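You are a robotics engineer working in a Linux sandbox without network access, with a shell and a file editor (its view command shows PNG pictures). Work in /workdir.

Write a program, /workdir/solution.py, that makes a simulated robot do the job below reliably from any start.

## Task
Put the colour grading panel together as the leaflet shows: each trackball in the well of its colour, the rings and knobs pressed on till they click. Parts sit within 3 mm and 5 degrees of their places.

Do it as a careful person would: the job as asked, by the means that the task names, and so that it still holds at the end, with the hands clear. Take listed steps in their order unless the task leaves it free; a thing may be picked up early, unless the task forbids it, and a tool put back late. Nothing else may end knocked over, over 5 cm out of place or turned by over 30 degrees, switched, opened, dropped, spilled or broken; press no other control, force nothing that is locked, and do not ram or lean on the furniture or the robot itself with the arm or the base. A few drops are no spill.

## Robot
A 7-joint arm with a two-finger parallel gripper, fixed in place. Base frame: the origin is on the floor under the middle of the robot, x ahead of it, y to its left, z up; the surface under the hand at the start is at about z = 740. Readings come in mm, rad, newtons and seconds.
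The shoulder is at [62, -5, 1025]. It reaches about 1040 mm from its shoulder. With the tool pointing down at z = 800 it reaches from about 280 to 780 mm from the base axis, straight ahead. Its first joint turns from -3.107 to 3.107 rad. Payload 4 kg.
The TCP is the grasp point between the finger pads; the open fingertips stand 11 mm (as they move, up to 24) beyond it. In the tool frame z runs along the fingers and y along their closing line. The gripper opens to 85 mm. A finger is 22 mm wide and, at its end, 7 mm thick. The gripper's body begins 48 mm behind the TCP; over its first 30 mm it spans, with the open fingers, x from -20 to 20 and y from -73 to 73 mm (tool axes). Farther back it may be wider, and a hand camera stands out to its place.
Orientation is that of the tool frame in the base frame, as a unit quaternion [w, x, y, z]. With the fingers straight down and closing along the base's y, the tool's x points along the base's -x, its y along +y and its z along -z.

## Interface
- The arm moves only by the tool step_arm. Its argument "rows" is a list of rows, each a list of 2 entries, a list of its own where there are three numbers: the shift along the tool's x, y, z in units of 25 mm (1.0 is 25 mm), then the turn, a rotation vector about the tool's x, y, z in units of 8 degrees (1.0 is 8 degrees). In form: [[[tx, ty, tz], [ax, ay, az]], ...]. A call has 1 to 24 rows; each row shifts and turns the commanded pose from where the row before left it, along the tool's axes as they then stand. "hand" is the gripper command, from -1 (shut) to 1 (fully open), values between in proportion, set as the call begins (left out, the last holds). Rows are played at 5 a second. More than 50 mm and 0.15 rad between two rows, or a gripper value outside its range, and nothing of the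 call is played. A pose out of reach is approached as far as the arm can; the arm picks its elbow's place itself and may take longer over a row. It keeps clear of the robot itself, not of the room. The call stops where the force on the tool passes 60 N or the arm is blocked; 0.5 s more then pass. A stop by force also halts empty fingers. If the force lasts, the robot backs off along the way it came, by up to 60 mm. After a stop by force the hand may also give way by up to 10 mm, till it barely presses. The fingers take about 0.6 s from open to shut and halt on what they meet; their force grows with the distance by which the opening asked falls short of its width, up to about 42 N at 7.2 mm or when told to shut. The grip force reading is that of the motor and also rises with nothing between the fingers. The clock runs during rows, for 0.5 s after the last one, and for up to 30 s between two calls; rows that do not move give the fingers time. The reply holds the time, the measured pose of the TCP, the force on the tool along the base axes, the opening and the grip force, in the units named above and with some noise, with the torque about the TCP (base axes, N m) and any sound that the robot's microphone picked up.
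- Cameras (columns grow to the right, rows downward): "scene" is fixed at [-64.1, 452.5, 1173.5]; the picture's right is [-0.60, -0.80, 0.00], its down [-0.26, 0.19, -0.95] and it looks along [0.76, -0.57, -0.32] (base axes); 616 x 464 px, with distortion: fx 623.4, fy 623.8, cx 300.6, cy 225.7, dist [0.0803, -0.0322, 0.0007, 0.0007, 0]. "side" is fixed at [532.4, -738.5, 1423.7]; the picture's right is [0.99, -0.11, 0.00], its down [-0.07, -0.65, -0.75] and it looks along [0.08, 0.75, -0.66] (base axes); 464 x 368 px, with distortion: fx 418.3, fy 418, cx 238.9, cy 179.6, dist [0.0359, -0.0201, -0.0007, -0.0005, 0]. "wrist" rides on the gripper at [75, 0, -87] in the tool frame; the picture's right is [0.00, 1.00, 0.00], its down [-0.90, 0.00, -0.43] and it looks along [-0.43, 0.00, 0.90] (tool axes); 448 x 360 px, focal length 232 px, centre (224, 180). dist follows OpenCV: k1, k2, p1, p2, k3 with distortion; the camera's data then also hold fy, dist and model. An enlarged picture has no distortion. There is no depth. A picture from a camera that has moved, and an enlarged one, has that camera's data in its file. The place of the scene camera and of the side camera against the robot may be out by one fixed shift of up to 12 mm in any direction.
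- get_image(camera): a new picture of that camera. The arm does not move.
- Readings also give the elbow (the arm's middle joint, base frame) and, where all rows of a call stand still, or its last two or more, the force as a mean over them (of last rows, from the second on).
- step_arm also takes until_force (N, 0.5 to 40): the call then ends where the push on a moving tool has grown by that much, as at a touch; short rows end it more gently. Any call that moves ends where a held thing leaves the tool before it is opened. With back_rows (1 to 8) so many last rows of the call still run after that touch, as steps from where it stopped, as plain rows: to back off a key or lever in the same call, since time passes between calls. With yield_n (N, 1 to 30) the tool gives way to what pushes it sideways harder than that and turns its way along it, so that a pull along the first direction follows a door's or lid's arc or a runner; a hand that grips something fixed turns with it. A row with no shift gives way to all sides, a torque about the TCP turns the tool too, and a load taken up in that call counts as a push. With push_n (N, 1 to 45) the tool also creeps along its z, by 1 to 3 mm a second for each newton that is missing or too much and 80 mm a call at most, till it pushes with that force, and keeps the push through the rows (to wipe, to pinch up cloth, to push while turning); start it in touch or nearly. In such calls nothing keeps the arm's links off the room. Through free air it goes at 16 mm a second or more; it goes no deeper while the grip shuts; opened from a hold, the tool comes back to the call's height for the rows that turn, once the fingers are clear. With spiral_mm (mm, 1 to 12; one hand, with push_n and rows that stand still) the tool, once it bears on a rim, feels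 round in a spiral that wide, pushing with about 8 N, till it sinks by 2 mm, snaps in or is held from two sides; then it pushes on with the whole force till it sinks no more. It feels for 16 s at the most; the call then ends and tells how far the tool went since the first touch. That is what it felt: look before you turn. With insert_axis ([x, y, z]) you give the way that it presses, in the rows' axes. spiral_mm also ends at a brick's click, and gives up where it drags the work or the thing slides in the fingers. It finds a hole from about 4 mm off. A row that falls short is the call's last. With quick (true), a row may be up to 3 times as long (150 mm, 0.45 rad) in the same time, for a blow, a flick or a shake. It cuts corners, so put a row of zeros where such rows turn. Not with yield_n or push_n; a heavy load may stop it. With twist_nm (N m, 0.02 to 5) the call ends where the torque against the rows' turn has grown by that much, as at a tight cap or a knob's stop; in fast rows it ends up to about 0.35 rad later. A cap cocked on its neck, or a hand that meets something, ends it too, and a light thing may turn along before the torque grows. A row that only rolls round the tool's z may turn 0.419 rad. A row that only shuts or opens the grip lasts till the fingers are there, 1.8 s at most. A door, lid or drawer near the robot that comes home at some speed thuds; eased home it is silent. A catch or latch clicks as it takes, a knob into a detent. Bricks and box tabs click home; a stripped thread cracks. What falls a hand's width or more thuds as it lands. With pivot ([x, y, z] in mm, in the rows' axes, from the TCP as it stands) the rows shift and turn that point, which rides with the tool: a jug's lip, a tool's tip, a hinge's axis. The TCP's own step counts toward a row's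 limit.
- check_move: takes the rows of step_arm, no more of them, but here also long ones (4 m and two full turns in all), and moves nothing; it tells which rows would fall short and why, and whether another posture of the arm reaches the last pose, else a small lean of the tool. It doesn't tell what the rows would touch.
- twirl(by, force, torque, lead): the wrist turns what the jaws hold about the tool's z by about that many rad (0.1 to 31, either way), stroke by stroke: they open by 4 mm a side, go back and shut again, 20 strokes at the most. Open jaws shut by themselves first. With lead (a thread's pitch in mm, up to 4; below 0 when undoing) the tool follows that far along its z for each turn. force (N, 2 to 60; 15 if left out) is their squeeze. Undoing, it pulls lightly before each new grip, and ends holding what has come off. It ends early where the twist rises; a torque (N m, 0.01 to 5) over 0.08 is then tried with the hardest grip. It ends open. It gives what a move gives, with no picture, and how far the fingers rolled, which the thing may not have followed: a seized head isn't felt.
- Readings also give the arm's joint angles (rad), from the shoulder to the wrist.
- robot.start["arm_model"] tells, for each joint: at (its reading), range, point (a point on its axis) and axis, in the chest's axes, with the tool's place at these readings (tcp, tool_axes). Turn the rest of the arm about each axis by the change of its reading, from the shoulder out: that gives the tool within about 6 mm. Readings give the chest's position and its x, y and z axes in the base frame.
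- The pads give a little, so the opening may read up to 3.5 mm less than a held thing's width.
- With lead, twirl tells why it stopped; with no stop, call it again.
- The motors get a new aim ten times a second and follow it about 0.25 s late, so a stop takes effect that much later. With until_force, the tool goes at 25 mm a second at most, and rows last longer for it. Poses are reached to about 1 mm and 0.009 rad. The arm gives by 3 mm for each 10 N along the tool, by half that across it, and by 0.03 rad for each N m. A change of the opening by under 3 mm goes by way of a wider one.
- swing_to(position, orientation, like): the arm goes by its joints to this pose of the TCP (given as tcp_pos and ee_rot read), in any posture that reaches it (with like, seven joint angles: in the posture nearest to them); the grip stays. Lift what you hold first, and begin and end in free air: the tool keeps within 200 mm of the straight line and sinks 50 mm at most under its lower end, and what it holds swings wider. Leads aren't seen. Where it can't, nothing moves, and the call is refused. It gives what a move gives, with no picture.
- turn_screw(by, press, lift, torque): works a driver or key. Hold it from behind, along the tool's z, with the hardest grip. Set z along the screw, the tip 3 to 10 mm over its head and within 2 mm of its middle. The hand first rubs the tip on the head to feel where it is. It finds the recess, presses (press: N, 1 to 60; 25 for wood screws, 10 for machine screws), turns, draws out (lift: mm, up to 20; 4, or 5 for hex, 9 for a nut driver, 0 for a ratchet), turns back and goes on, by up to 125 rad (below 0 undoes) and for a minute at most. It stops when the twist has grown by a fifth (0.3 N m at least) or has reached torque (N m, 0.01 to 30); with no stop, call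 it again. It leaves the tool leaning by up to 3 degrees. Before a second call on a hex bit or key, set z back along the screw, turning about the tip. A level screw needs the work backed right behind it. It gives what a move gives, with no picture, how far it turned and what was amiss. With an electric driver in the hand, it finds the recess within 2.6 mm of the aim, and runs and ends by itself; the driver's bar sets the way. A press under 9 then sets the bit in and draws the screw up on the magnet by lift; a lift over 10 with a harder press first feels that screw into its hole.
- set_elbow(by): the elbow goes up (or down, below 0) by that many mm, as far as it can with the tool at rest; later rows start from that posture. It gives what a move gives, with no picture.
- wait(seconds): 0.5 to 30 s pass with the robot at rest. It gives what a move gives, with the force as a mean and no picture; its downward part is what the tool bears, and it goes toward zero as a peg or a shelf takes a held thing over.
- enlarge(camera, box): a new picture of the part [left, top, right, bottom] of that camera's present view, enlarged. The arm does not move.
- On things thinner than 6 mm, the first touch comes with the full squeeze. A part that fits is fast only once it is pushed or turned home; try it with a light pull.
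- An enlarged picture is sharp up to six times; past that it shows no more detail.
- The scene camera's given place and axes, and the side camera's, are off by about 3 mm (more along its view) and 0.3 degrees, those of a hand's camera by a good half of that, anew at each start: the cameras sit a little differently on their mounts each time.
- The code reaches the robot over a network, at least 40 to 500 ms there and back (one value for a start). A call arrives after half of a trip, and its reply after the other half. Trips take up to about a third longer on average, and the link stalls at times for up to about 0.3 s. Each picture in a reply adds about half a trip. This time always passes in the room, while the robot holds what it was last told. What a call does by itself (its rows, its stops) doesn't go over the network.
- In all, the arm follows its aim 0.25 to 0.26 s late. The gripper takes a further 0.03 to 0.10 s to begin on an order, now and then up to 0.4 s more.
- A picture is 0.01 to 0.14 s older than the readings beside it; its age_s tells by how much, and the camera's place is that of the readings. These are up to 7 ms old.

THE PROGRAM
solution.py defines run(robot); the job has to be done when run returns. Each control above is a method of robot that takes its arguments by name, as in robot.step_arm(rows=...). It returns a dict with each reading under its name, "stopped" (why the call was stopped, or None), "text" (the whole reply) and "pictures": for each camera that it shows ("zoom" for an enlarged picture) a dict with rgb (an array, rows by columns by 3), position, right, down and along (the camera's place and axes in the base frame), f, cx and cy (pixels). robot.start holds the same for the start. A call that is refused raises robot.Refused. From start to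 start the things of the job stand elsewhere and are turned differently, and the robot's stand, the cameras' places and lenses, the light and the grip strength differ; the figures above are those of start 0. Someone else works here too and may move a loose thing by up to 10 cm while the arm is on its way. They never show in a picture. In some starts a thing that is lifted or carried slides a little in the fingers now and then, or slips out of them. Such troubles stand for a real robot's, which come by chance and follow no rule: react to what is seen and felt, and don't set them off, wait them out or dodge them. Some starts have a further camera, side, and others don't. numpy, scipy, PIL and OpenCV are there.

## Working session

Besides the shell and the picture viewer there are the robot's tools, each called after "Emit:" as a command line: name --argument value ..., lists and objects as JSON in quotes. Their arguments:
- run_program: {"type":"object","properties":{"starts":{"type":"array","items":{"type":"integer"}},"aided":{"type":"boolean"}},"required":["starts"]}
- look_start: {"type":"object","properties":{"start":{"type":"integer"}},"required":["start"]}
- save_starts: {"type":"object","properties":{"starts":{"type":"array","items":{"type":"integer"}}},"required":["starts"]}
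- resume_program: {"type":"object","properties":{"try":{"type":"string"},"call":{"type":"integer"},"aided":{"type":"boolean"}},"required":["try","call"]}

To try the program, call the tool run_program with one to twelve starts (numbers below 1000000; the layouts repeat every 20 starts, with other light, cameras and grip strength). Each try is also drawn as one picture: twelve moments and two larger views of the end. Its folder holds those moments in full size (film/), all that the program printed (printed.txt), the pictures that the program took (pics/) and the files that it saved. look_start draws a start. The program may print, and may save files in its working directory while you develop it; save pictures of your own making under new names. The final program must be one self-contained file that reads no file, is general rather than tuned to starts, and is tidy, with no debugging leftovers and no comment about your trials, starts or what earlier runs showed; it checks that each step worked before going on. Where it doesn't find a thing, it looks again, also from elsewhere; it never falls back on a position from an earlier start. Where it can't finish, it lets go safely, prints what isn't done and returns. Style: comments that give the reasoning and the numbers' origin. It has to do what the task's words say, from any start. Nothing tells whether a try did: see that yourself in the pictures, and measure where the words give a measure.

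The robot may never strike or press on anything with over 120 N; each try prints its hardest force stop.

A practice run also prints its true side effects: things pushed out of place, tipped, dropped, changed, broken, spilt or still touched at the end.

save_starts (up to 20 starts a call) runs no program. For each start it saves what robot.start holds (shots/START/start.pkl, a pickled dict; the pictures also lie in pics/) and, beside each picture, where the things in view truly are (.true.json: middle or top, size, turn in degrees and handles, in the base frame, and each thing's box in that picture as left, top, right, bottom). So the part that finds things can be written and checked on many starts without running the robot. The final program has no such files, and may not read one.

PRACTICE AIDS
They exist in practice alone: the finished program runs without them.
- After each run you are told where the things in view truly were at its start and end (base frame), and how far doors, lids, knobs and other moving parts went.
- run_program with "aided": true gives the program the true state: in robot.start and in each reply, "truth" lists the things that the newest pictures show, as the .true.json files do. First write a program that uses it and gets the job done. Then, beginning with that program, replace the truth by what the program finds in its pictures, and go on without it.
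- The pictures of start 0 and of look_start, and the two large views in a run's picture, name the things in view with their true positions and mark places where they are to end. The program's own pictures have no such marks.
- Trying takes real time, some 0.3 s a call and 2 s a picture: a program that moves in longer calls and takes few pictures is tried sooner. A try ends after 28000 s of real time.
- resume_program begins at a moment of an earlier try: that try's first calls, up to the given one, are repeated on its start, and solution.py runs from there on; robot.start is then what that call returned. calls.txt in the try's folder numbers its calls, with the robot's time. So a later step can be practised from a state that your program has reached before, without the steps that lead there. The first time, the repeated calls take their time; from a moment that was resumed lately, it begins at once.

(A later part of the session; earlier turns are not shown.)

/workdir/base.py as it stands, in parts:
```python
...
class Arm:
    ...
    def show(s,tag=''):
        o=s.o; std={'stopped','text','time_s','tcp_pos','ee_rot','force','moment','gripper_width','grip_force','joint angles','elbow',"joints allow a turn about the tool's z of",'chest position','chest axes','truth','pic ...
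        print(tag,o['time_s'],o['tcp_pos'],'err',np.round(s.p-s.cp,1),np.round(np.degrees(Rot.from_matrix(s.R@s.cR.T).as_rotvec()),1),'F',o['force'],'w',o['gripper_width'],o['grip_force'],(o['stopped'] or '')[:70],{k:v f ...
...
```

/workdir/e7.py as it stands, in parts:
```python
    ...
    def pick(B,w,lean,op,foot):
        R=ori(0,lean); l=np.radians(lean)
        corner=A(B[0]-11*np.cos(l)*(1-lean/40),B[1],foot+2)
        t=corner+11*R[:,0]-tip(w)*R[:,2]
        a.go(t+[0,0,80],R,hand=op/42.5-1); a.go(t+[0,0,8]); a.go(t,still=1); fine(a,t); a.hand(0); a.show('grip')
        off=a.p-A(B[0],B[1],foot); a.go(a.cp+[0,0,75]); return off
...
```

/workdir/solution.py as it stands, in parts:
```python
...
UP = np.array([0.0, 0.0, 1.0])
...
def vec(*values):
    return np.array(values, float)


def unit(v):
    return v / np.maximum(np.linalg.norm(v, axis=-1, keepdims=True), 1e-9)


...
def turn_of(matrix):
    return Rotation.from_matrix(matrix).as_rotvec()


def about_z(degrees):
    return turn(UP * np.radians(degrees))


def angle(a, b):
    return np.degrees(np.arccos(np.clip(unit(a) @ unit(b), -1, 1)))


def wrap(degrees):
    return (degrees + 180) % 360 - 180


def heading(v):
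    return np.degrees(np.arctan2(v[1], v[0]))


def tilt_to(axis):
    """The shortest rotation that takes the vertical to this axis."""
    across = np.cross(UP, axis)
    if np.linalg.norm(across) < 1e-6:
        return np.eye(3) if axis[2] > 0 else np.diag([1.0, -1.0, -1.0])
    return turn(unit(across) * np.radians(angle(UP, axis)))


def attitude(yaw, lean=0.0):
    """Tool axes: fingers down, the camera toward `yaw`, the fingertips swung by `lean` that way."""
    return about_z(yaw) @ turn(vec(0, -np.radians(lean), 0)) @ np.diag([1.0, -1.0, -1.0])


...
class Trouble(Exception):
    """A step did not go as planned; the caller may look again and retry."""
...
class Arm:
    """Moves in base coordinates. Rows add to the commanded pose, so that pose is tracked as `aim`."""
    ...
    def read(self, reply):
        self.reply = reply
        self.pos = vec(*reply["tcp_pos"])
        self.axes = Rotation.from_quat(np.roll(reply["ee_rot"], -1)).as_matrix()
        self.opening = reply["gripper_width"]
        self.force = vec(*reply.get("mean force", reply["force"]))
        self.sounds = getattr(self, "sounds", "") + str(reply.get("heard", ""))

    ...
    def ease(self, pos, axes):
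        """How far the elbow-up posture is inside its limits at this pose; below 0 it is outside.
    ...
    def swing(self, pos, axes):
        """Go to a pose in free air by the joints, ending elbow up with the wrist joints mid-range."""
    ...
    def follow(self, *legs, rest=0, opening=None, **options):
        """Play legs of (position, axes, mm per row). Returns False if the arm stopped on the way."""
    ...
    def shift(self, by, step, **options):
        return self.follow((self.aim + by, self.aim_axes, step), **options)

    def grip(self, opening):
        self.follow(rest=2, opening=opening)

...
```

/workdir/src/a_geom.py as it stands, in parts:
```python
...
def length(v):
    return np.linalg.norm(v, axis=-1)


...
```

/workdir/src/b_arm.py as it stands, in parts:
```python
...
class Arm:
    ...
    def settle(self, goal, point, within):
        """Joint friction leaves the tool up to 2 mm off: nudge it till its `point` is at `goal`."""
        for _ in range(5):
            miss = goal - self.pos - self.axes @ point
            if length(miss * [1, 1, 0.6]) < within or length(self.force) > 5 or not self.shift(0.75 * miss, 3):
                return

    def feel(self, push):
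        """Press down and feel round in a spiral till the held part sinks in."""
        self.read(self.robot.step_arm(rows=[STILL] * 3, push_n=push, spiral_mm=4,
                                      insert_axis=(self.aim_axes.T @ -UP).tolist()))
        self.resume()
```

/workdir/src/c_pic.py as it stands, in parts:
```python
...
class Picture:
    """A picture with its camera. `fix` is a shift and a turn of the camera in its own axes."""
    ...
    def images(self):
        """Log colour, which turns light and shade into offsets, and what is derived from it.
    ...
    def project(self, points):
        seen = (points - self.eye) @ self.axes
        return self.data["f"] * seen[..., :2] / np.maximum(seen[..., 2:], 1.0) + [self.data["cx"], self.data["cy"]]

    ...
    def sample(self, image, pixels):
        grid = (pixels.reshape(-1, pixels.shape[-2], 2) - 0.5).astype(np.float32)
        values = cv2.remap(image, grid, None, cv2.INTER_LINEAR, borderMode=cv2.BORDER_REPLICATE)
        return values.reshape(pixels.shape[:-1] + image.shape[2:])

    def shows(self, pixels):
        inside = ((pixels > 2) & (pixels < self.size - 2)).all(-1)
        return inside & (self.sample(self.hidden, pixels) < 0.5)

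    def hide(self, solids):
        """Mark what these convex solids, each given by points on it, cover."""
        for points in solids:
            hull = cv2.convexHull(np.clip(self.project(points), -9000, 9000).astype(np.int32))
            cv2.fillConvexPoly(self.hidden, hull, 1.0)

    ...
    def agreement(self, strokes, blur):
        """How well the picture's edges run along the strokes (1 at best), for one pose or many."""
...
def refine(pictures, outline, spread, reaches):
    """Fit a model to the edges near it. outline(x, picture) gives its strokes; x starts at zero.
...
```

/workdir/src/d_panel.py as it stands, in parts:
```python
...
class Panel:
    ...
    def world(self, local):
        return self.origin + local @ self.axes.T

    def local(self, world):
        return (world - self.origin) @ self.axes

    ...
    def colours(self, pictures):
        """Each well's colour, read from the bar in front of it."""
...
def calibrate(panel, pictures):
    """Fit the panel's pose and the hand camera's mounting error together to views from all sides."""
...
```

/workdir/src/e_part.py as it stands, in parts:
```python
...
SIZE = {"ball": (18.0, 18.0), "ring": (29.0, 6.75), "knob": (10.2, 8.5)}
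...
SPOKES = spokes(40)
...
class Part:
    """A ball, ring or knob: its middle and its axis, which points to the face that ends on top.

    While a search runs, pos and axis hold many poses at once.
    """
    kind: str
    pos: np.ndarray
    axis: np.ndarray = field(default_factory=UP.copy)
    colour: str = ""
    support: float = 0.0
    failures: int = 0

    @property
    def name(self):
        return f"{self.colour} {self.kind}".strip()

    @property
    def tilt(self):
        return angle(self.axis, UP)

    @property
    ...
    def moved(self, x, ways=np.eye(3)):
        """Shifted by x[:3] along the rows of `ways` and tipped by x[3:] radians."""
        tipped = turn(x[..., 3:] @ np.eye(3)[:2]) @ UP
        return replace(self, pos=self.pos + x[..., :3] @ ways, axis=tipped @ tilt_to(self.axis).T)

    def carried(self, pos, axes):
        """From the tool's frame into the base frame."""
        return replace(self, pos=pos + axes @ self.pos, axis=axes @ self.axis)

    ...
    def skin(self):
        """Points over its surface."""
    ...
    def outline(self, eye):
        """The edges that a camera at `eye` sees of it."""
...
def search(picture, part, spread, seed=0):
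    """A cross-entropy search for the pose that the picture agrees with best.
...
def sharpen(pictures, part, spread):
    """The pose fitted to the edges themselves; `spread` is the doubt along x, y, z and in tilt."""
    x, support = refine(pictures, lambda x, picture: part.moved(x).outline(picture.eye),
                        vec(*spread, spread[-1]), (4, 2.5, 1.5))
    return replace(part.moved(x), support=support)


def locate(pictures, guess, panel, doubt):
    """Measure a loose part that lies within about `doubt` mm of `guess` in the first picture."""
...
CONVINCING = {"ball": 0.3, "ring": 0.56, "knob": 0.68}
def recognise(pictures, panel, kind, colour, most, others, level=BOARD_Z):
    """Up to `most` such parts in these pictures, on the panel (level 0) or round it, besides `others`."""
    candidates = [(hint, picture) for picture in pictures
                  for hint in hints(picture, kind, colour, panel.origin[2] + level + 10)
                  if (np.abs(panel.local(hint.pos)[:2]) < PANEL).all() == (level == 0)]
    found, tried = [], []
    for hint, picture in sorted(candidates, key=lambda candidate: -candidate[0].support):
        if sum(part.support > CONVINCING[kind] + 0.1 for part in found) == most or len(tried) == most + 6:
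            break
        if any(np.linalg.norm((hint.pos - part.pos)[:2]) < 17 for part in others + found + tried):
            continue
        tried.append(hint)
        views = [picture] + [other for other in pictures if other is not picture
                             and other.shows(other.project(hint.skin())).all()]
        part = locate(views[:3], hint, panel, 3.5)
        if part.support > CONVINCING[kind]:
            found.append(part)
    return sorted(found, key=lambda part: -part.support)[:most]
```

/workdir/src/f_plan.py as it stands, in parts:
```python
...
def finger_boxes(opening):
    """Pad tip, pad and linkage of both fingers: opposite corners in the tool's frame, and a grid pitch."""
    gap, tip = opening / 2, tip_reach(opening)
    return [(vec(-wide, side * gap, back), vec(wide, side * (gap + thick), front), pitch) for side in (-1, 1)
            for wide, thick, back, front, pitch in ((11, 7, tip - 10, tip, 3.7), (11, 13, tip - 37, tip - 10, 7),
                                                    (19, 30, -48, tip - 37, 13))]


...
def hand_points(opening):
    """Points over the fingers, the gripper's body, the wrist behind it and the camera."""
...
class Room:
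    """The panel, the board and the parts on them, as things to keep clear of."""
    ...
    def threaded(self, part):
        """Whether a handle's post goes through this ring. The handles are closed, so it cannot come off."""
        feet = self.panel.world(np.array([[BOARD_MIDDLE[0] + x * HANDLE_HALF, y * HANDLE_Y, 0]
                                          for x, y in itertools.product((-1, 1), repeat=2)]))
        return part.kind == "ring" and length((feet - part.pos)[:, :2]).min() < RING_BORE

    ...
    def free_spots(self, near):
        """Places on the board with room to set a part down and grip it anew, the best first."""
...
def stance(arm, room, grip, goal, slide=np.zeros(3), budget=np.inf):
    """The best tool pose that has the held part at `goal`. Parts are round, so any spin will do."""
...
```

View /workdir/v/a.png

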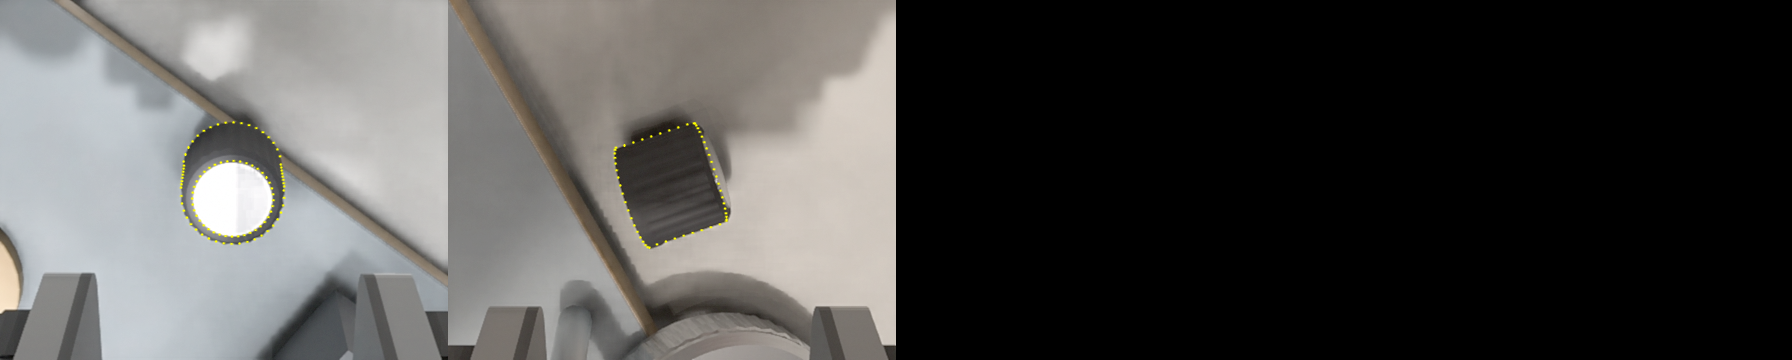

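```bash
cd /workdir && python - <<'E'
s=open('src/e_part.py').read()
s=s.replace('''        if any(np.linalg.norm((hint.pos - part.pos)[:2]) < 17 for part in others + found + tried):
            continue''','''        if any(length((hint.pos - part.pos)[:2]) < (8 if part in tried else 17) for part in others + found + tried):
            continue''')
s=s.replace('''        if part.support > CONVINCING[kind]:
            found.append(part)''','''        if part.support > CONVINCING[kind] and all(length(part.pos - other.pos) > 12 for other in others + found):
            found.append(part)''')
s=s.replace("    failures: int = 0\n","    failures: int = 0\n    studied: bool = False\n")
open('src/e_part.py','w').write(s)
E
cat > src/g_eye.py <<'E'


# ---------------------------------------------------------------- looking

class Eye:
    """The hand camera: where to put it, and what to enlarge."""

    def __init__(self, robot, arm):
        self.robot, self.arm, self.fix = robot, arm, np.zeros(6)
        self.first = Picture(robot.start["pictures"]["wrist"], self.fix)
        self.place = arm.axes.T @ (self.first.eye - arm.pos)
        self.axes = arm.axes.T @ self.first.axes

    def pose(self, point, distance, yaw, lean):
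        """A tool pose in easy reach, near this yaw and lean, that has `point` in view past the fingers."""
        ray = vec(-np.sin(0.2), 0, np.cos(0.2))
        poses = [(point - axes @ (distance * ray + self.place), axes, abs(dy) / 2 + abs(other - lean))
                 for dy in (0, -25, 25) for other in range(-30, 46, 5) for axes in [attitude(yaw + dy, other)]]
        return max(poses, key=lambda pose: 100 * min(self.arm.ease(*pose[:2]), 0.7) - pose[2])[:2]

    def picture(self, point, half):
        """An enlarged picture that shows at least `half` mm round `point`."""
        arm, data, size = self.arm, self.first.data, self.first.size
        seen = (point - arm.pos - arm.axes @ self.place) @ arm.axes @ self.axes
        # The enlargement is sharp up to six times, so the box spans a sixth of the picture at least.
        box = np.round(size / 2 * np.clip(2 * half * data["f"] / seen[2] / size[1], 1 / 6, 1))
        middle = np.round(np.clip(data["f"] * seen[:2] / seen[2] + [data["cx"], data["cy"]], box, size - box))
        reply = self.robot.enlarge(camera="wrist", box=[int(v) for v in (*(middle - box), *(middle + box))])
        picture = Picture(reply["pictures"]["zoom"], self.fix)
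        picture.hide([arm.pos + np.array(list(itertools.product(*zip(low, high)))) @ arm.axes.T
                      for low, high, _ in finger_boxes(arm.opening + 1)])
        return picture
E
cat > src/h_job.py <<'E'


# ---------------------------------------------------------------- the job

# Heights of the parts' middles over the panel once they are home, measured on the finished panel.
HOME = {"ball": 5.0, "ring": 7.0, "knob": 11.5}
# Speeds in mm per row. A ball that slips out keeps its speed and rolls on, so loads go slowly.
FREE, LOADED, ROLLING, CLOSE = 40, 24, 12, 9


class Job:
    def __init__(self, robot):
        self.arm = Arm(robot)
        self.eye = Eye(robot, self.arm)
        self.panel = None
        self.held = None
        self.places, self.fitted, self.loose = [], [], []

    def room(self, without=None):
        """The obstacles, leaving out what lies at `without`: a part in hand, or the ball inside a ring."""
        return Room(self.panel, [part for part in self.loose + self.fitted
                                 if without is None or length(part.pos - without.pos) > 15])

    # ------------------------------------------------------------ moving about

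    def clear_height(self, axes):
        """The height of the TCP at which the hand and its load pass over everything."""
        points = np.vstack([hand_points(20)] + [self.held.skin()] * 1 if self.held else [hand_points(20)])
        return self.panel.origin[2] + OVERHEAD - (points @ axes[2]).min()

    def travel(self, pos, axes, opening=None):
        """Up, across and down to a pose in free air."""
        arm = self.arm
        speed = FREE if not self.held else ROLLING if self.held.kind == "ball" else LOADED
        start, end = (vec(p[0], p[1], max(p[2], self.clear_height(r))) for p, r in ((arm.aim, arm.aim_axes), (pos, axes)))
        legs = [(start, arm.aim_axes, 2 * CLOSE)] if start[2] > arm.aim[2] + 1 else []
        legs += [(end, axes, speed)] + ([(pos, axes, CLOSE)] if end[2] > pos[2] + 1 else [])
        if not arm.follow(*legs, rest=1, opening=opening):
            self.check_hold()
            if arm.reply["stopped"]:
                raise Trouble(f"the arm was stopped: {arm.reply['stopped']}")
            # The straight way left the arm's reach. A swing may sag by 50 mm, so it goes that much higher.
            arm.shift(55 * UP, FREE)
            arm.swing(end + 55 * UP, axes)
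            arm.follow((pos, axes, 2 * CLOSE), rest=1, opening=opening)
        self.check_hold()

    def check_hold(self):
        if self.held and (self.arm.opening < 2 * SIZE[self.held.kind][0] - 6 or "left the tool" in self.arm.reply["text"]):
            lost, self.held = self.held.carried(self.arm.pos, self.arm.axes), None
            self.search_near(lost)
            raise Trouble(f"the {lost.name} slipped out")

    def view(self, point, distance, half, swivel=0, lean=10):
        self.travel(*self.eye.pose(point, distance, self.arm.bearing(point) + swivel, lean), opening=85)
        return self.eye.picture(point, half)

    # ------------------------------------------------------------ finding things

    def find_panel(self):
        """Look down on the table from high up, at one bearing after another, till the panel shows."""
        arm = self.arm
        for bearing, reach in itertools.product(0.5 * arm.bearing(arm.pos) + vec(0, 40, -40, 80, -80), (540, 400)):
            point = vec(*arm.shoulder[:2], TABLE_GUESS) + about_z(bearing) @ vec(reach, 0, 0)
            arm.swing(*self.eye.pose(point, 520, bearing, 10))
            picture = self.eye.picture(point, 400)
            score, panel = spot_panel(picture)
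            if score > 0.3:
                self.panel = panel
                picture = self.view(panel.origin, 330, 130)
                x, support = refine([picture], lambda x, _: panel.moved(x).outline(), vec(20, 20, 20, 5), (16, 10, 6, 3, 2))
                if support > 0.6:
                    self.panel = panel.moved(x)
                    return
        raise Trouble("the panel is nowhere to be seen")

    def sweep(self, reach, swivel, lean):
        """Six pictures that cover the board and the table round it, `reach` times as far as the first look."""
        corners = [(-1, 1), (-1, 0), (-1, -1), (1, -1), (1, 0), (1, 1)]
        points = [self.panel.world(vec(BOARD_MIDDLE[0] + 105 * reach * x, 230 * reach * y, BOARD_Z)) for x, y in corners]
        return [self.view(point, 380, 145 * reach, wrap(self.facing() - self.arm.bearing(point)) + swivel, lean)
                for point in points]

    def facing(self):
        """The heading across the board, away from the robot."""
        return min((self.panel.yaw, self.panel.yaw + 180), key=lambda yaw: abs(wrap(yaw - self.arm.bearing(self.panel.origin))))

    def survey(self):
        """Measure the panel, read the wells' colours and find the parts."""
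        pictures = self.sweep(1, 0, 10)
        pictures += [self.view(self.panel.origin, 215, 110, swivel, lean) for swivel, lean in ((60, 0), (0, 25), (-60, 0))]
        self.panel, self.eye.fix, support = calibrate(self.panel, pictures)
        if support < 0.6:
            raise Trouble("the panel could not be measured")
        seats = [("ball", well, colour) for well, colour in zip(WELLS, self.panel.colours(pictures))]
        seats += [("ring", well, "") for well in WELLS] + [("knob", shaft, "") for shaft in SHAFTS]
        self.places = [Part(kind, self.panel.world(at + HOME[kind] * UP), colour=colour) for kind, at, colour in seats]
        self.note(pictures, [BOARD_Z])

    def note(self, pictures, levels):
        """Add the parts not yet accounted for that these pictures show."""
        for level, place in itertools.product(levels, {place.name: place for place in self.places}.values()):
            known = self.loose + self.fitted
            missing = sum(p.name == place.name for p in self.places) - sum(p.name == place.name for p in known)
            if missing > 0:
                self.loose += recognise(pictures, self.panel, place.kind, place.colour, missing, known, level)

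    def search_near(self, part):
        """Look for a part that has left its place, from straight above and then from the side."""
        count = len(self.loose)
        for swivel, lean, half in ((0, 10, 135), (50, -10, 170)):
            point = vec(*part.pos[:2], self.panel.origin[2] + BOARD_Z)
            self.note([self.view(point, 330, half, swivel, lean)], [BOARD_Z, 0])
            if len(self.loose) > count:
                return

    def choose(self, place):
        """The part to fit at this place. If none is known, look again, from elsewhere and farther round."""
        for sweep in ((1, 25, -10), (1.4, -25, 10), None):
            parts = [part for part in self.loose if part.name == place.name]
            if parts:
                return min(parts, key=lambda part: 1000 * (part.failures + 9 * self.room().threaded(part))
                           + length(part.pos - place.pos))
            if sweep:
                self.note(self.sweep(*sweep), [BOARD_Z, 0])
        return None

    def look_at(self, part):
        """Measure a loose part from close by. It may have been moved since it was last seen."""
        pictures = [self.eye.picture(part.pos, SIZE[part.kind][0] + 24)]
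        if part.studied and pictures[0].agreement(part.outline(pictures[0].eye), 2) > 0.5:
            return part
        self.loose.remove(part)
        seen = locate(pictures, part, self.panel, 2.5)
        if not self.credible(seen, pictures[0]):
            found = recognise(pictures, self.panel, part.kind, part.colour, 1, self.loose + self.fitted)
            if not found:
                self.search_near(part)
                raise Trouble(f"the {part.name} is no longer where it was")
            seen = found[0]
        if seen.kind == "knob" and seen.tilt > 30:
            # Only a slanting view shows which end of a fallen knob has the cap.
            pictures = [self.view(seen.pos, 175, 34, swivel, -20) for swivel in (-45, 45)] + pictures
            seen = replace(locate(pictures, seen, self.panel, 3), studied=True)
        self.loose.append(replace(seen, failures=part.failures))
        return self.loose[-1]

    @staticmethod
    def credible(part, picture):
        if part.kind == "ball":
            inside = picture.project(part.pos + 9 * SPOKES)
            return np.median(picture.sample(picture.images[part.colour], inside)) > 0.2 and part.support > 0.35
        return part.support > CONVINCING[part.kind] - 0.08

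    def look_at_load(self):
        """Measure the held part anew: it may have slid or tipped in the fingers."""
        arm = self.arm
        expected = self.held.carried(arm.pos, arm.axes)
        picture = self.eye.picture(expected.pos, SIZE[expected.kind][0] + 12)
        tried = [sharpen([picture], search(picture, expected, spread, seed), (3, 3, 3, 0.2))
                 for seed, spread in enumerate([(1, 1, 0.03), (2.5, 2.5, 0.1), (4, 4, 0.25)])]
        seen = max(tried, key=lambda part: part.support + picture.agreement(part.outline(picture.eye), 1.5))
        if seen.support > 0.3:
            self.held = replace(seen, pos=(seen.pos - arm.pos) @ arm.axes, axis=seen.axis @ arm.axes)

    # ------------------------------------------------------------ handling

    def fetch(self, part, place):
        """Pick the part up. Returns where it is to go: its place, or a spot to grip it anew from."""
        arm, looked_from = self.arm, None
        for _ in range(5):
            room = self.room(part)
            room.parts = [other for other in room.parts if length(other.pos - place.pos) > 5]
            plan = plan_for(arm, room, part, self.release_pose(place))
            if not plan.grip:
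                if looked_from is not None:
                    raise Trouble(f"there is no safe grip on the {part.name}")
                self.travel(*self.eye.pose(part.pos, 190, arm.bearing(part.pos), 10), opening=85)
            else:
                width, (_, pos, axes) = 2 * SIZE[part.kind][0], plan.pick
                near = looked_from is not None and length(part.pos - looked_from) < 4
                self.travel(vec(*pos[:2], max(self.clear_height(axes), pos[2] + 30)), axes, width + 2 * plan.grip.slack) \
                    if not near or length((arm.aim - pos)[:2]) > 4 or length(turn_of(arm.aim_axes.T @ axes)) > 0.1 else None
                if near:
                    break
            looked_from = part.pos
            part = self.look_at(part)
            if room.threaded(part):
                raise Captive(f"a {part.name} is threaded on a closed handle of the board")
        else:
            raise Trouble(f"the {part.name} does not keep still")

        part.failures += 1
        arm.follow((pos + 14 * UP * (1 + (part.kind == "ball")), axes, 2 * CLOSE), rest=1, opening=width + 2 * plan.grip.slack)
        arm.settle(pos + (arm.aim - pos) * UP, np.zeros(3), 0.8)
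        if not arm.shift((pos[2] - arm.pos[2]) * UP, 5, until_force=6) and arm.pos[2] > pos[2] + 3:
            raise Trouble(f"the fingers met something beside the {part.name}")
        arm.settle(pos, np.zeros(3), 0.8)
        self.loose.remove(part)
        arm.grip(0)
        if abs(arm.opening - width) > 3.5:
            arm.grip(width + 2 * plan.grip.slack)
            self.search_near(part)
            raise Trouble(f"the fingers missed the {part.name}")
        self.held = replace(part, pos=(part.pos - arm.pos) @ arm.axes * [1, 0, 1], axis=unit(part.axis @ arm.axes * [1, 0, 1]),
                            studied=False)
        # Lift lightly at first: a part that is caught somewhere must not be torn loose.
        for move in ([plan.slide + UP] if plan.slide.any() else []) + [18 * UP * bool(plan.slide.any()) + 6 * UP]:
            if not arm.shift(move, 5, until_force=12):
                self.check_hold()
                self.let_go()
                raise Trouble(f"the {part.name} is caught")
        return plan.goal

    def release_pose(self, place):
        """A ball is let go with the fingertips on the collar, some 10 mm over its seat, and drops in."""
        return replace(place, pos=place.pos + 11.5 * UP * (place.kind == "ball"))

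    def bring(self, goal, height):
        """Carry the load till it is `height` over its goal, with a spin that leaves the fingers room."""
        _, pos, axes = stance(self.arm, self.room(goal), Grip(0, self.held, 4), goal)
        if pos is None:
            raise Trouble(f"the {self.held.name} sits too badly in the fingers")
        self.travel(pos + height * UP, axes)

    def let_go(self):
        arm, part = self.arm, self.held.carried(self.arm.pos, self.arm.axes)
        arm.grip(2 * SIZE[part.kind][0] + 9)
        self.held = None
        self.loose.append(part)
        self.rise()
        return part

    def rise(self):
        arm = self.arm
        arm.shift(max(self.clear_height(arm.aim_axes) - arm.aim[2], 0) * UP, CLOSE, rest=1)

    def set_down(self, goal):
        arm = self.arm
        self.bring(goal, 8)
        arm.shift(-12 * UP, 2, until_force=2.5)
        self.check_hold()
        part = self.let_go()
        if part.tilt < 40:
            part.axis = UP.copy()
        part.pos[2] = self.panel.origin[2] + BOARD_Z + part.depth

    def drop_in(self, place):
        arm, goal = self.arm, self.release_pose(place)
        self.bring(goal, 8)
        self.look_at_load()
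        arm.settle(goal.pos + 4 * UP, self.held.pos, 0.8)
        arm.shift(-14 * UP, 2, until_force=3)
        self.check_hold()
        arm.shift(0.5 * UP, 1)
        return self.let_go()

    def press_on(self, place):
        """Press the held ring or knob home. Returns whether it clicked."""
        arm, clicks = self.arm, self.arm.clicks
        # How far over its seat the part first meets the collar or the shaft, and how well it must be lined up.
        meets, within = {"ring": (4.3, 0.3), "knob": (9.0, 0.5)}[place.kind]
        self.bring(place, 26 if place.kind == "ring" else 17)
        for attempt in range(3):
            self.look_at_load()
            self.check_hold()
            if self.held.carried(arm.pos, arm.axes).tilt > 6:
                self.bring(place, 26 if place.kind == "ring" else 17)
                self.look_at_load()
            axes = tilt_to(arm.axes @ self.held.axis).T @ arm.aim_axes
            above = place.pos + (meets + 2) * UP
            arm.follow((above - axes @ self.held.pos + arm.aim - arm.pos, axes, 4), until_force=5)
            arm.settle(above, self.held.pos, within)
            arm.shift(-(meets + 8) * UP, 1.5, until_force=9)
            if arm.clicks == clicks:
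                self.check_hold()
                arm.shift(2.5 * UP, 2)
                arm.feel(12)
            if arm.clicks > clicks:
                return True
            self.check_hold()
            arm.shift((place.pos[2] + meets + 6 - (arm.pos + arm.axes @ self.held.pos)[2]) * UP, 3, until_force=10)
        return False

    def is_home(self, place):
        """Whether the picture from here shows the part within the 3 mm and 5 degrees that the job allows."""
        picture = self.eye.picture(place.pos, SIZE[place.kind][0] + 22)
        seen = sharpen([picture], place, (2, 2, 0.3, 0.05))
        return self.credible(replace(seen, support=1.0) if place.kind == "ball" else seen, picture) and length(seen.pos - place.pos) < 2.5

    def fit(self, place):
        """Get one part to its place, with several goes."""
        for _ in range(9):
            try:
                part = self.choose(place)
                if part is None:
                    print(f"No {place.name} is to be seen.")
                    return
                goal = self.fetch(part, place)
                if length((goal.pos - place.pos)[:2]) > 1:
                    self.set_down(goal)
                    continue
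                if place.kind == "ball":
                    part = self.drop_in(place)
                elif self.press_on(place):
                    self.arm.shift(self.arm.force[2] * 0.3 * UP, 2)
                    part = self.let_go()
                else:
                    raise Trouble(f"the {place.name} did not click")
                if self.is_home(place) or place.kind != "ball":
                    self.loose.remove(part)
                    self.fitted.append(place)
                    return
            except Captive as trouble:
                print(f"Left: {trouble}.")
                return
            except Trouble as trouble:
                print(f"Again: {trouble}.")
                self.recover()

    def recover(self):
        """Get the hand empty and back into free air."""
        if self.held:
            try:
                goal = replace(self.held, axis=UP.copy())
                spot = self.room().free_spots(self.arm.pos)[0]
                self.set_down(replace(goal, pos=spot + goal.depth * UP))
            except Trouble:
                if self.held:
                    self.arm.shift(-100 * UP, 5, until_force=2.5)
                    self.let_go()
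        self.rise()

    def run(self):
        self.find_panel()
        self.survey()
        for place in self.places:
            self.fit(place)
        self.view(self.panel.origin, 300, 130)
        missing = [place.name for place in self.places if place not in self.fitted]
        print("Not done: " + ", ".join(missing) if missing else "The panel is together.")


class Captive(Exception):
    """A part cannot be had without force."""


def run(robot):
    Job(robot).run()
E
cat > z_dev.py <<'E'


# ---------------------------------------------------------------- practice logging
import pickle as _pk, time as _t, traceback as _tb
_LOG = open("log.txt", "w")
_PICS = []
_J = [None]
np.set_printoptions(precision=1, suppress=True, linewidth=200)
_print = print
def _log(*a):
    _print(*a, file=_LOG, flush=True)
def print(*a):
    _print(f"[{_J[0].arm.reply['time_s']:.0f}]", *a); _log("PRINT", *a)
def _P(p):
    j = _J[0]
    if p is None: return "None"
    return f"{p.name}{j.panel.local(p.pos)} t{p.tilt:.0f} h{heading(p.axis):.0f} s{p.support:.2f}"
class _Proxy:
    def __init__(s, r): s._r = r; s.start = r.start; s.Refused = r.Refused; s.n = 0
    def __getattr__(s, name):
        def call(**k):
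            o = getattr(s._r, name)(**k); s.n += 1; j = _J[0]
            if name == "enlarge":
                _PICS.append(dict(pic=o["pictures"]["zoom"], truth=o.get("truth"), pos=j.arm.pos, axes=j.arm.axes, opening=j.arm.opening, held=j.held.__dict__.copy() if j.held else None, call=s.n))
                _log(f"  #{s.n} pic {len(_PICS)-1}")
            else:
                p = vec(*o["tcp_pos"]); p = j.panel.local(p) if j and j.panel else p
                R = Rotation.from_quat(np.roll(o["ee_rot"], -1)).as_matrix()
                opts = {a: (round(b, 2) if isinstance(b, float) else b) for a, b in k.items() if a not in ("rows", "position", "orientation", "like", "insert_axis")}
                extra = o["text"].replace("\n", " ")[:260] if ("spiral_mm" in k or "out of reach" in o["text"]) else (o["stopped"] or "")
                _log(f"  #{s.n} t{o['time_s']:.0f} {name[:5]} {len(k.get('rows', []))} {opts or ''} {p} y{heading(np.cross(UP, R[:, 1])):.0f} l{angle(R[:, 2], -UP):.0f} F{vec(*o['force'])} w{o['gripper_width']} {o.get('heard') or ''} {extra}")
            return o
        return call
def _wrap(cls, name, show):
    f = getattr(cls, name)
    def g(self, *a, **k):
        before = show(self, a, None, True)
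        if before: _log(before)
        r = f(self, *a, **k)
        after = show(self, a, r, False)
        if after: _log(after)
        return r
    setattr(cls, name, g)
def _H(h): return f"held{h.pos} lean{np.degrees(np.arctan2(h.axis[0], -h.axis[2])):.1f} roll{np.degrees(np.arcsin(h.axis[1])):.1f} s{h.support:.2f}"
_wrap(Job, "look_at", lambda s, a, r, b: f"look_at {_P(a[0])}" if b else f" -> {_P(r)}")
_wrap(Job, "look_at_load", lambda s, a, r, b: ("load " if b else " -> ") + _H(s.held))
_wrap(Job, "note", lambda s, a, r, b: None if b else "loose " + "; ".join(_P(p) for p in s.loose))
_wrap(Job, "fit", lambda s, a, r, b: f"===== fit {_P(a[0])}" if b else None)
_wrap(Job, "is_home", lambda s, a, r, b: None if b else f"is_home {r}")
_wrap(Job, "survey", lambda s, a, r, b: None if b else f"panel {s.panel} fix {s.eye.fix[:3]} {np.degrees(s.eye.fix[3:])}")
for _n in ("set_down", "drop_in", "press_on", "recover", "let_go", "search_near"):
    _wrap(Job, _n, lambda s, a, r, b, n=_n: n if b else None)
_plan_for = plan_for
def plan_for(arm, room, part, place):
    t = _t.time(); p = _plan_for(arm, room, part, place)
    _log(f"plan {p.cost:.1f}", *((_H(p.grip.held), "slack", p.grip.slack, "slide", p.slide, "pick", _J[0].panel.local(p.pick.pos), "goal", _P(p.goal)) if p.grip else ()), f"{_t.time()-t:.1f}s")
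    return p
_spot = spot_panel
def spot_panel(p):
    r = _spot(p); _log("spot", r); return r
def run(robot):
    j = Job(_Proxy(robot)); _J[0] = j
    try:
        j.run()
    except Exception:
        _log(_tb.format_exc()); _print(_tb.format_exc()[-600:])
    finally:
        _pk.dump(dict(pics=_PICS, panel=j.panel and (j.panel.origin, j.panel.yaw), fix=j.eye.fix), open("data.pkl", "wb"))
E
cat > build.py <<'E'
import glob,sys
s=''.join(open(f).read() for f in sorted(glob.glob('/workdir/src/*.py')))
if 'dev' in sys.argv: s+=open('/workdir/z_dev.py').read()
open('/workdir/solution.py','w').write(s); compile(s,'solution.py','exec'); print(len(s.splitlines()),'lines')
E
python build.py dev
```

```text
1351 lines
```

Emit:
run_program --starts '[1,7]'

```text
start 1: the program ran to its end; ended at 337 s after 206 calls; force stops 0; side effects: none; picture: runs/012_start1/film.png
truly, at the start (base frame, mm): blue trackball middle [679.0, 203.0, 769.0], turned 20.0 degrees; green trackball middle [585.0, 291.0, 769.0], turned 157.0 degrees; red trackball middle [717.0, 292.0, 769.0], turned 7.0 degrees; trackball ring middle [558.0, -266.0, 758.0], turned -127.0 degrees; trackball ring middle [528.0, -141.0, 758.0], turned -65.0 degrees; trackball ring middle [709.0, -212.0, 758.0], turned -174.0 degrees; panel knob middle [648.0, -191.0, 760.0], turned -30.0 degrees; panel knob middle [800.0, 27.0, 749.0], turned 112.0 degrees; panel knob middle [481.0, -17.0, 749.0], turned 10.0 degrees; panel knob middle [474.0, -212.0, 749.0], turned 13.0 degrees; panel parts board middle [640.0, 30.0, 761.0], turned -90.0 degrees; grading panel middle [685.0, 30.0, 771.0], turned -90.0 degrees
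truly, at the end (base frame, mm): blue trackball middle [655.0, 115.0, 784.0], turned -32.0 degrees; green trackball middle [655.0, 31.0, 784.0], turned 127.0 degrees; red trackball middle [655.0, -54.0, 784.0], turned -10.0 degrees; trackball ring middle [655.0, -55.0, 786.0], turned -99.0 degrees; trackball ring middle [655.0, 115.0, 786.0], turned -36.0 degrees; trackball ring middle [655.0, 30.0, 786.0], turned -164.0 degrees; panel knob middle [727.0, -5.0, 790.0], turned -9.0 degrees; panel knob middle [727.0, 135.0, 790.0], turned 121.0 degrees; panel knob middle [727.0, 65.0, 790.0], turned 19.0 degrees; panel knob middle [727.0, -75.0, 790.0], turned 24.0 degrees; grading panel middle [685.0, 30.0, 771.0], turned -90.0 degrees; panel parts board middle [640.0, 30.0, 761.0], turned -90.0 degrees; grading panel leaflet middle [968.0, 93.0, 873.0], turned -85.0 degrees
[337] The panel is together.

start 7: the program ran to its end; ended at 334 s after 226 calls; force stops 0; side effects: none; picture: runs/012_start7/film.png
truly, at the start (base frame, mm): blue trackball middle [470.0, -40.0, 769.0], turned 158.0 degrees; green trackball middle [510.0, -107.0, 769.0], turned 92.0 degrees; red trackball middle [763.0, -212.0, 758.0], turned -46.0 degrees; trackball ring middle [434.0, -138.0, 754.0], turned -17.0 degrees; trackball ring middle [466.0, -416.0, 756.0], turned -20.0 degrees; trackball ring middle [580.0, -377.0, 758.0], turned -91.0 degrees; panel knob middle [524.0, -58.0, 760.0], turned 44.0 degrees; panel knob middle [746.0, 31.0, 749.0], turned -56.0 degrees; panel knob middle [528.0, 153.0, 760.0], turned 109.0 degrees; panel knob middle [511.0, -288.0, 760.0], turned -29.0 degrees
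truly, at the end (base frame, mm): blue trackball middle [604.0, -35.0, 784.0], turned 156.0 degrees; green trackball middle [604.0, -120.0, 784.0], turned 73.0 degrees; red trackball middle [605.0, -205.0, 784.0], turned -88.0 degrees; trackball ring middle [605.0, -35.0, 786.0], turned 23.0 degrees; trackball ring middle [605.0, -205.0, 786.0], turned 54.0 degrees; trackball ring middle [605.0, -120.0, 786.0], turned -21.0 degrees; panel knob middle [677.0, -85.0, 790.0], turned 45.0 degrees; panel knob middle [677.0, -15.0, 790.0], turned -56.0 degrees; panel knob middle [677.0, -225.0, 790.0], turned 68.0 degrees; panel knob middle [677.0, -155.0, 790.0], turned -9.0 degrees; grading panel middle [635.0, -120.0, 771.0], turned -90.0 degrees; panel parts board middle [590.0, -120.0, 761.0], turned -90.0 degrees; grading panel leaflet middle [926.0, -109.0, 873.0], turned -93.0 degrees
[333] The panel is together.
```

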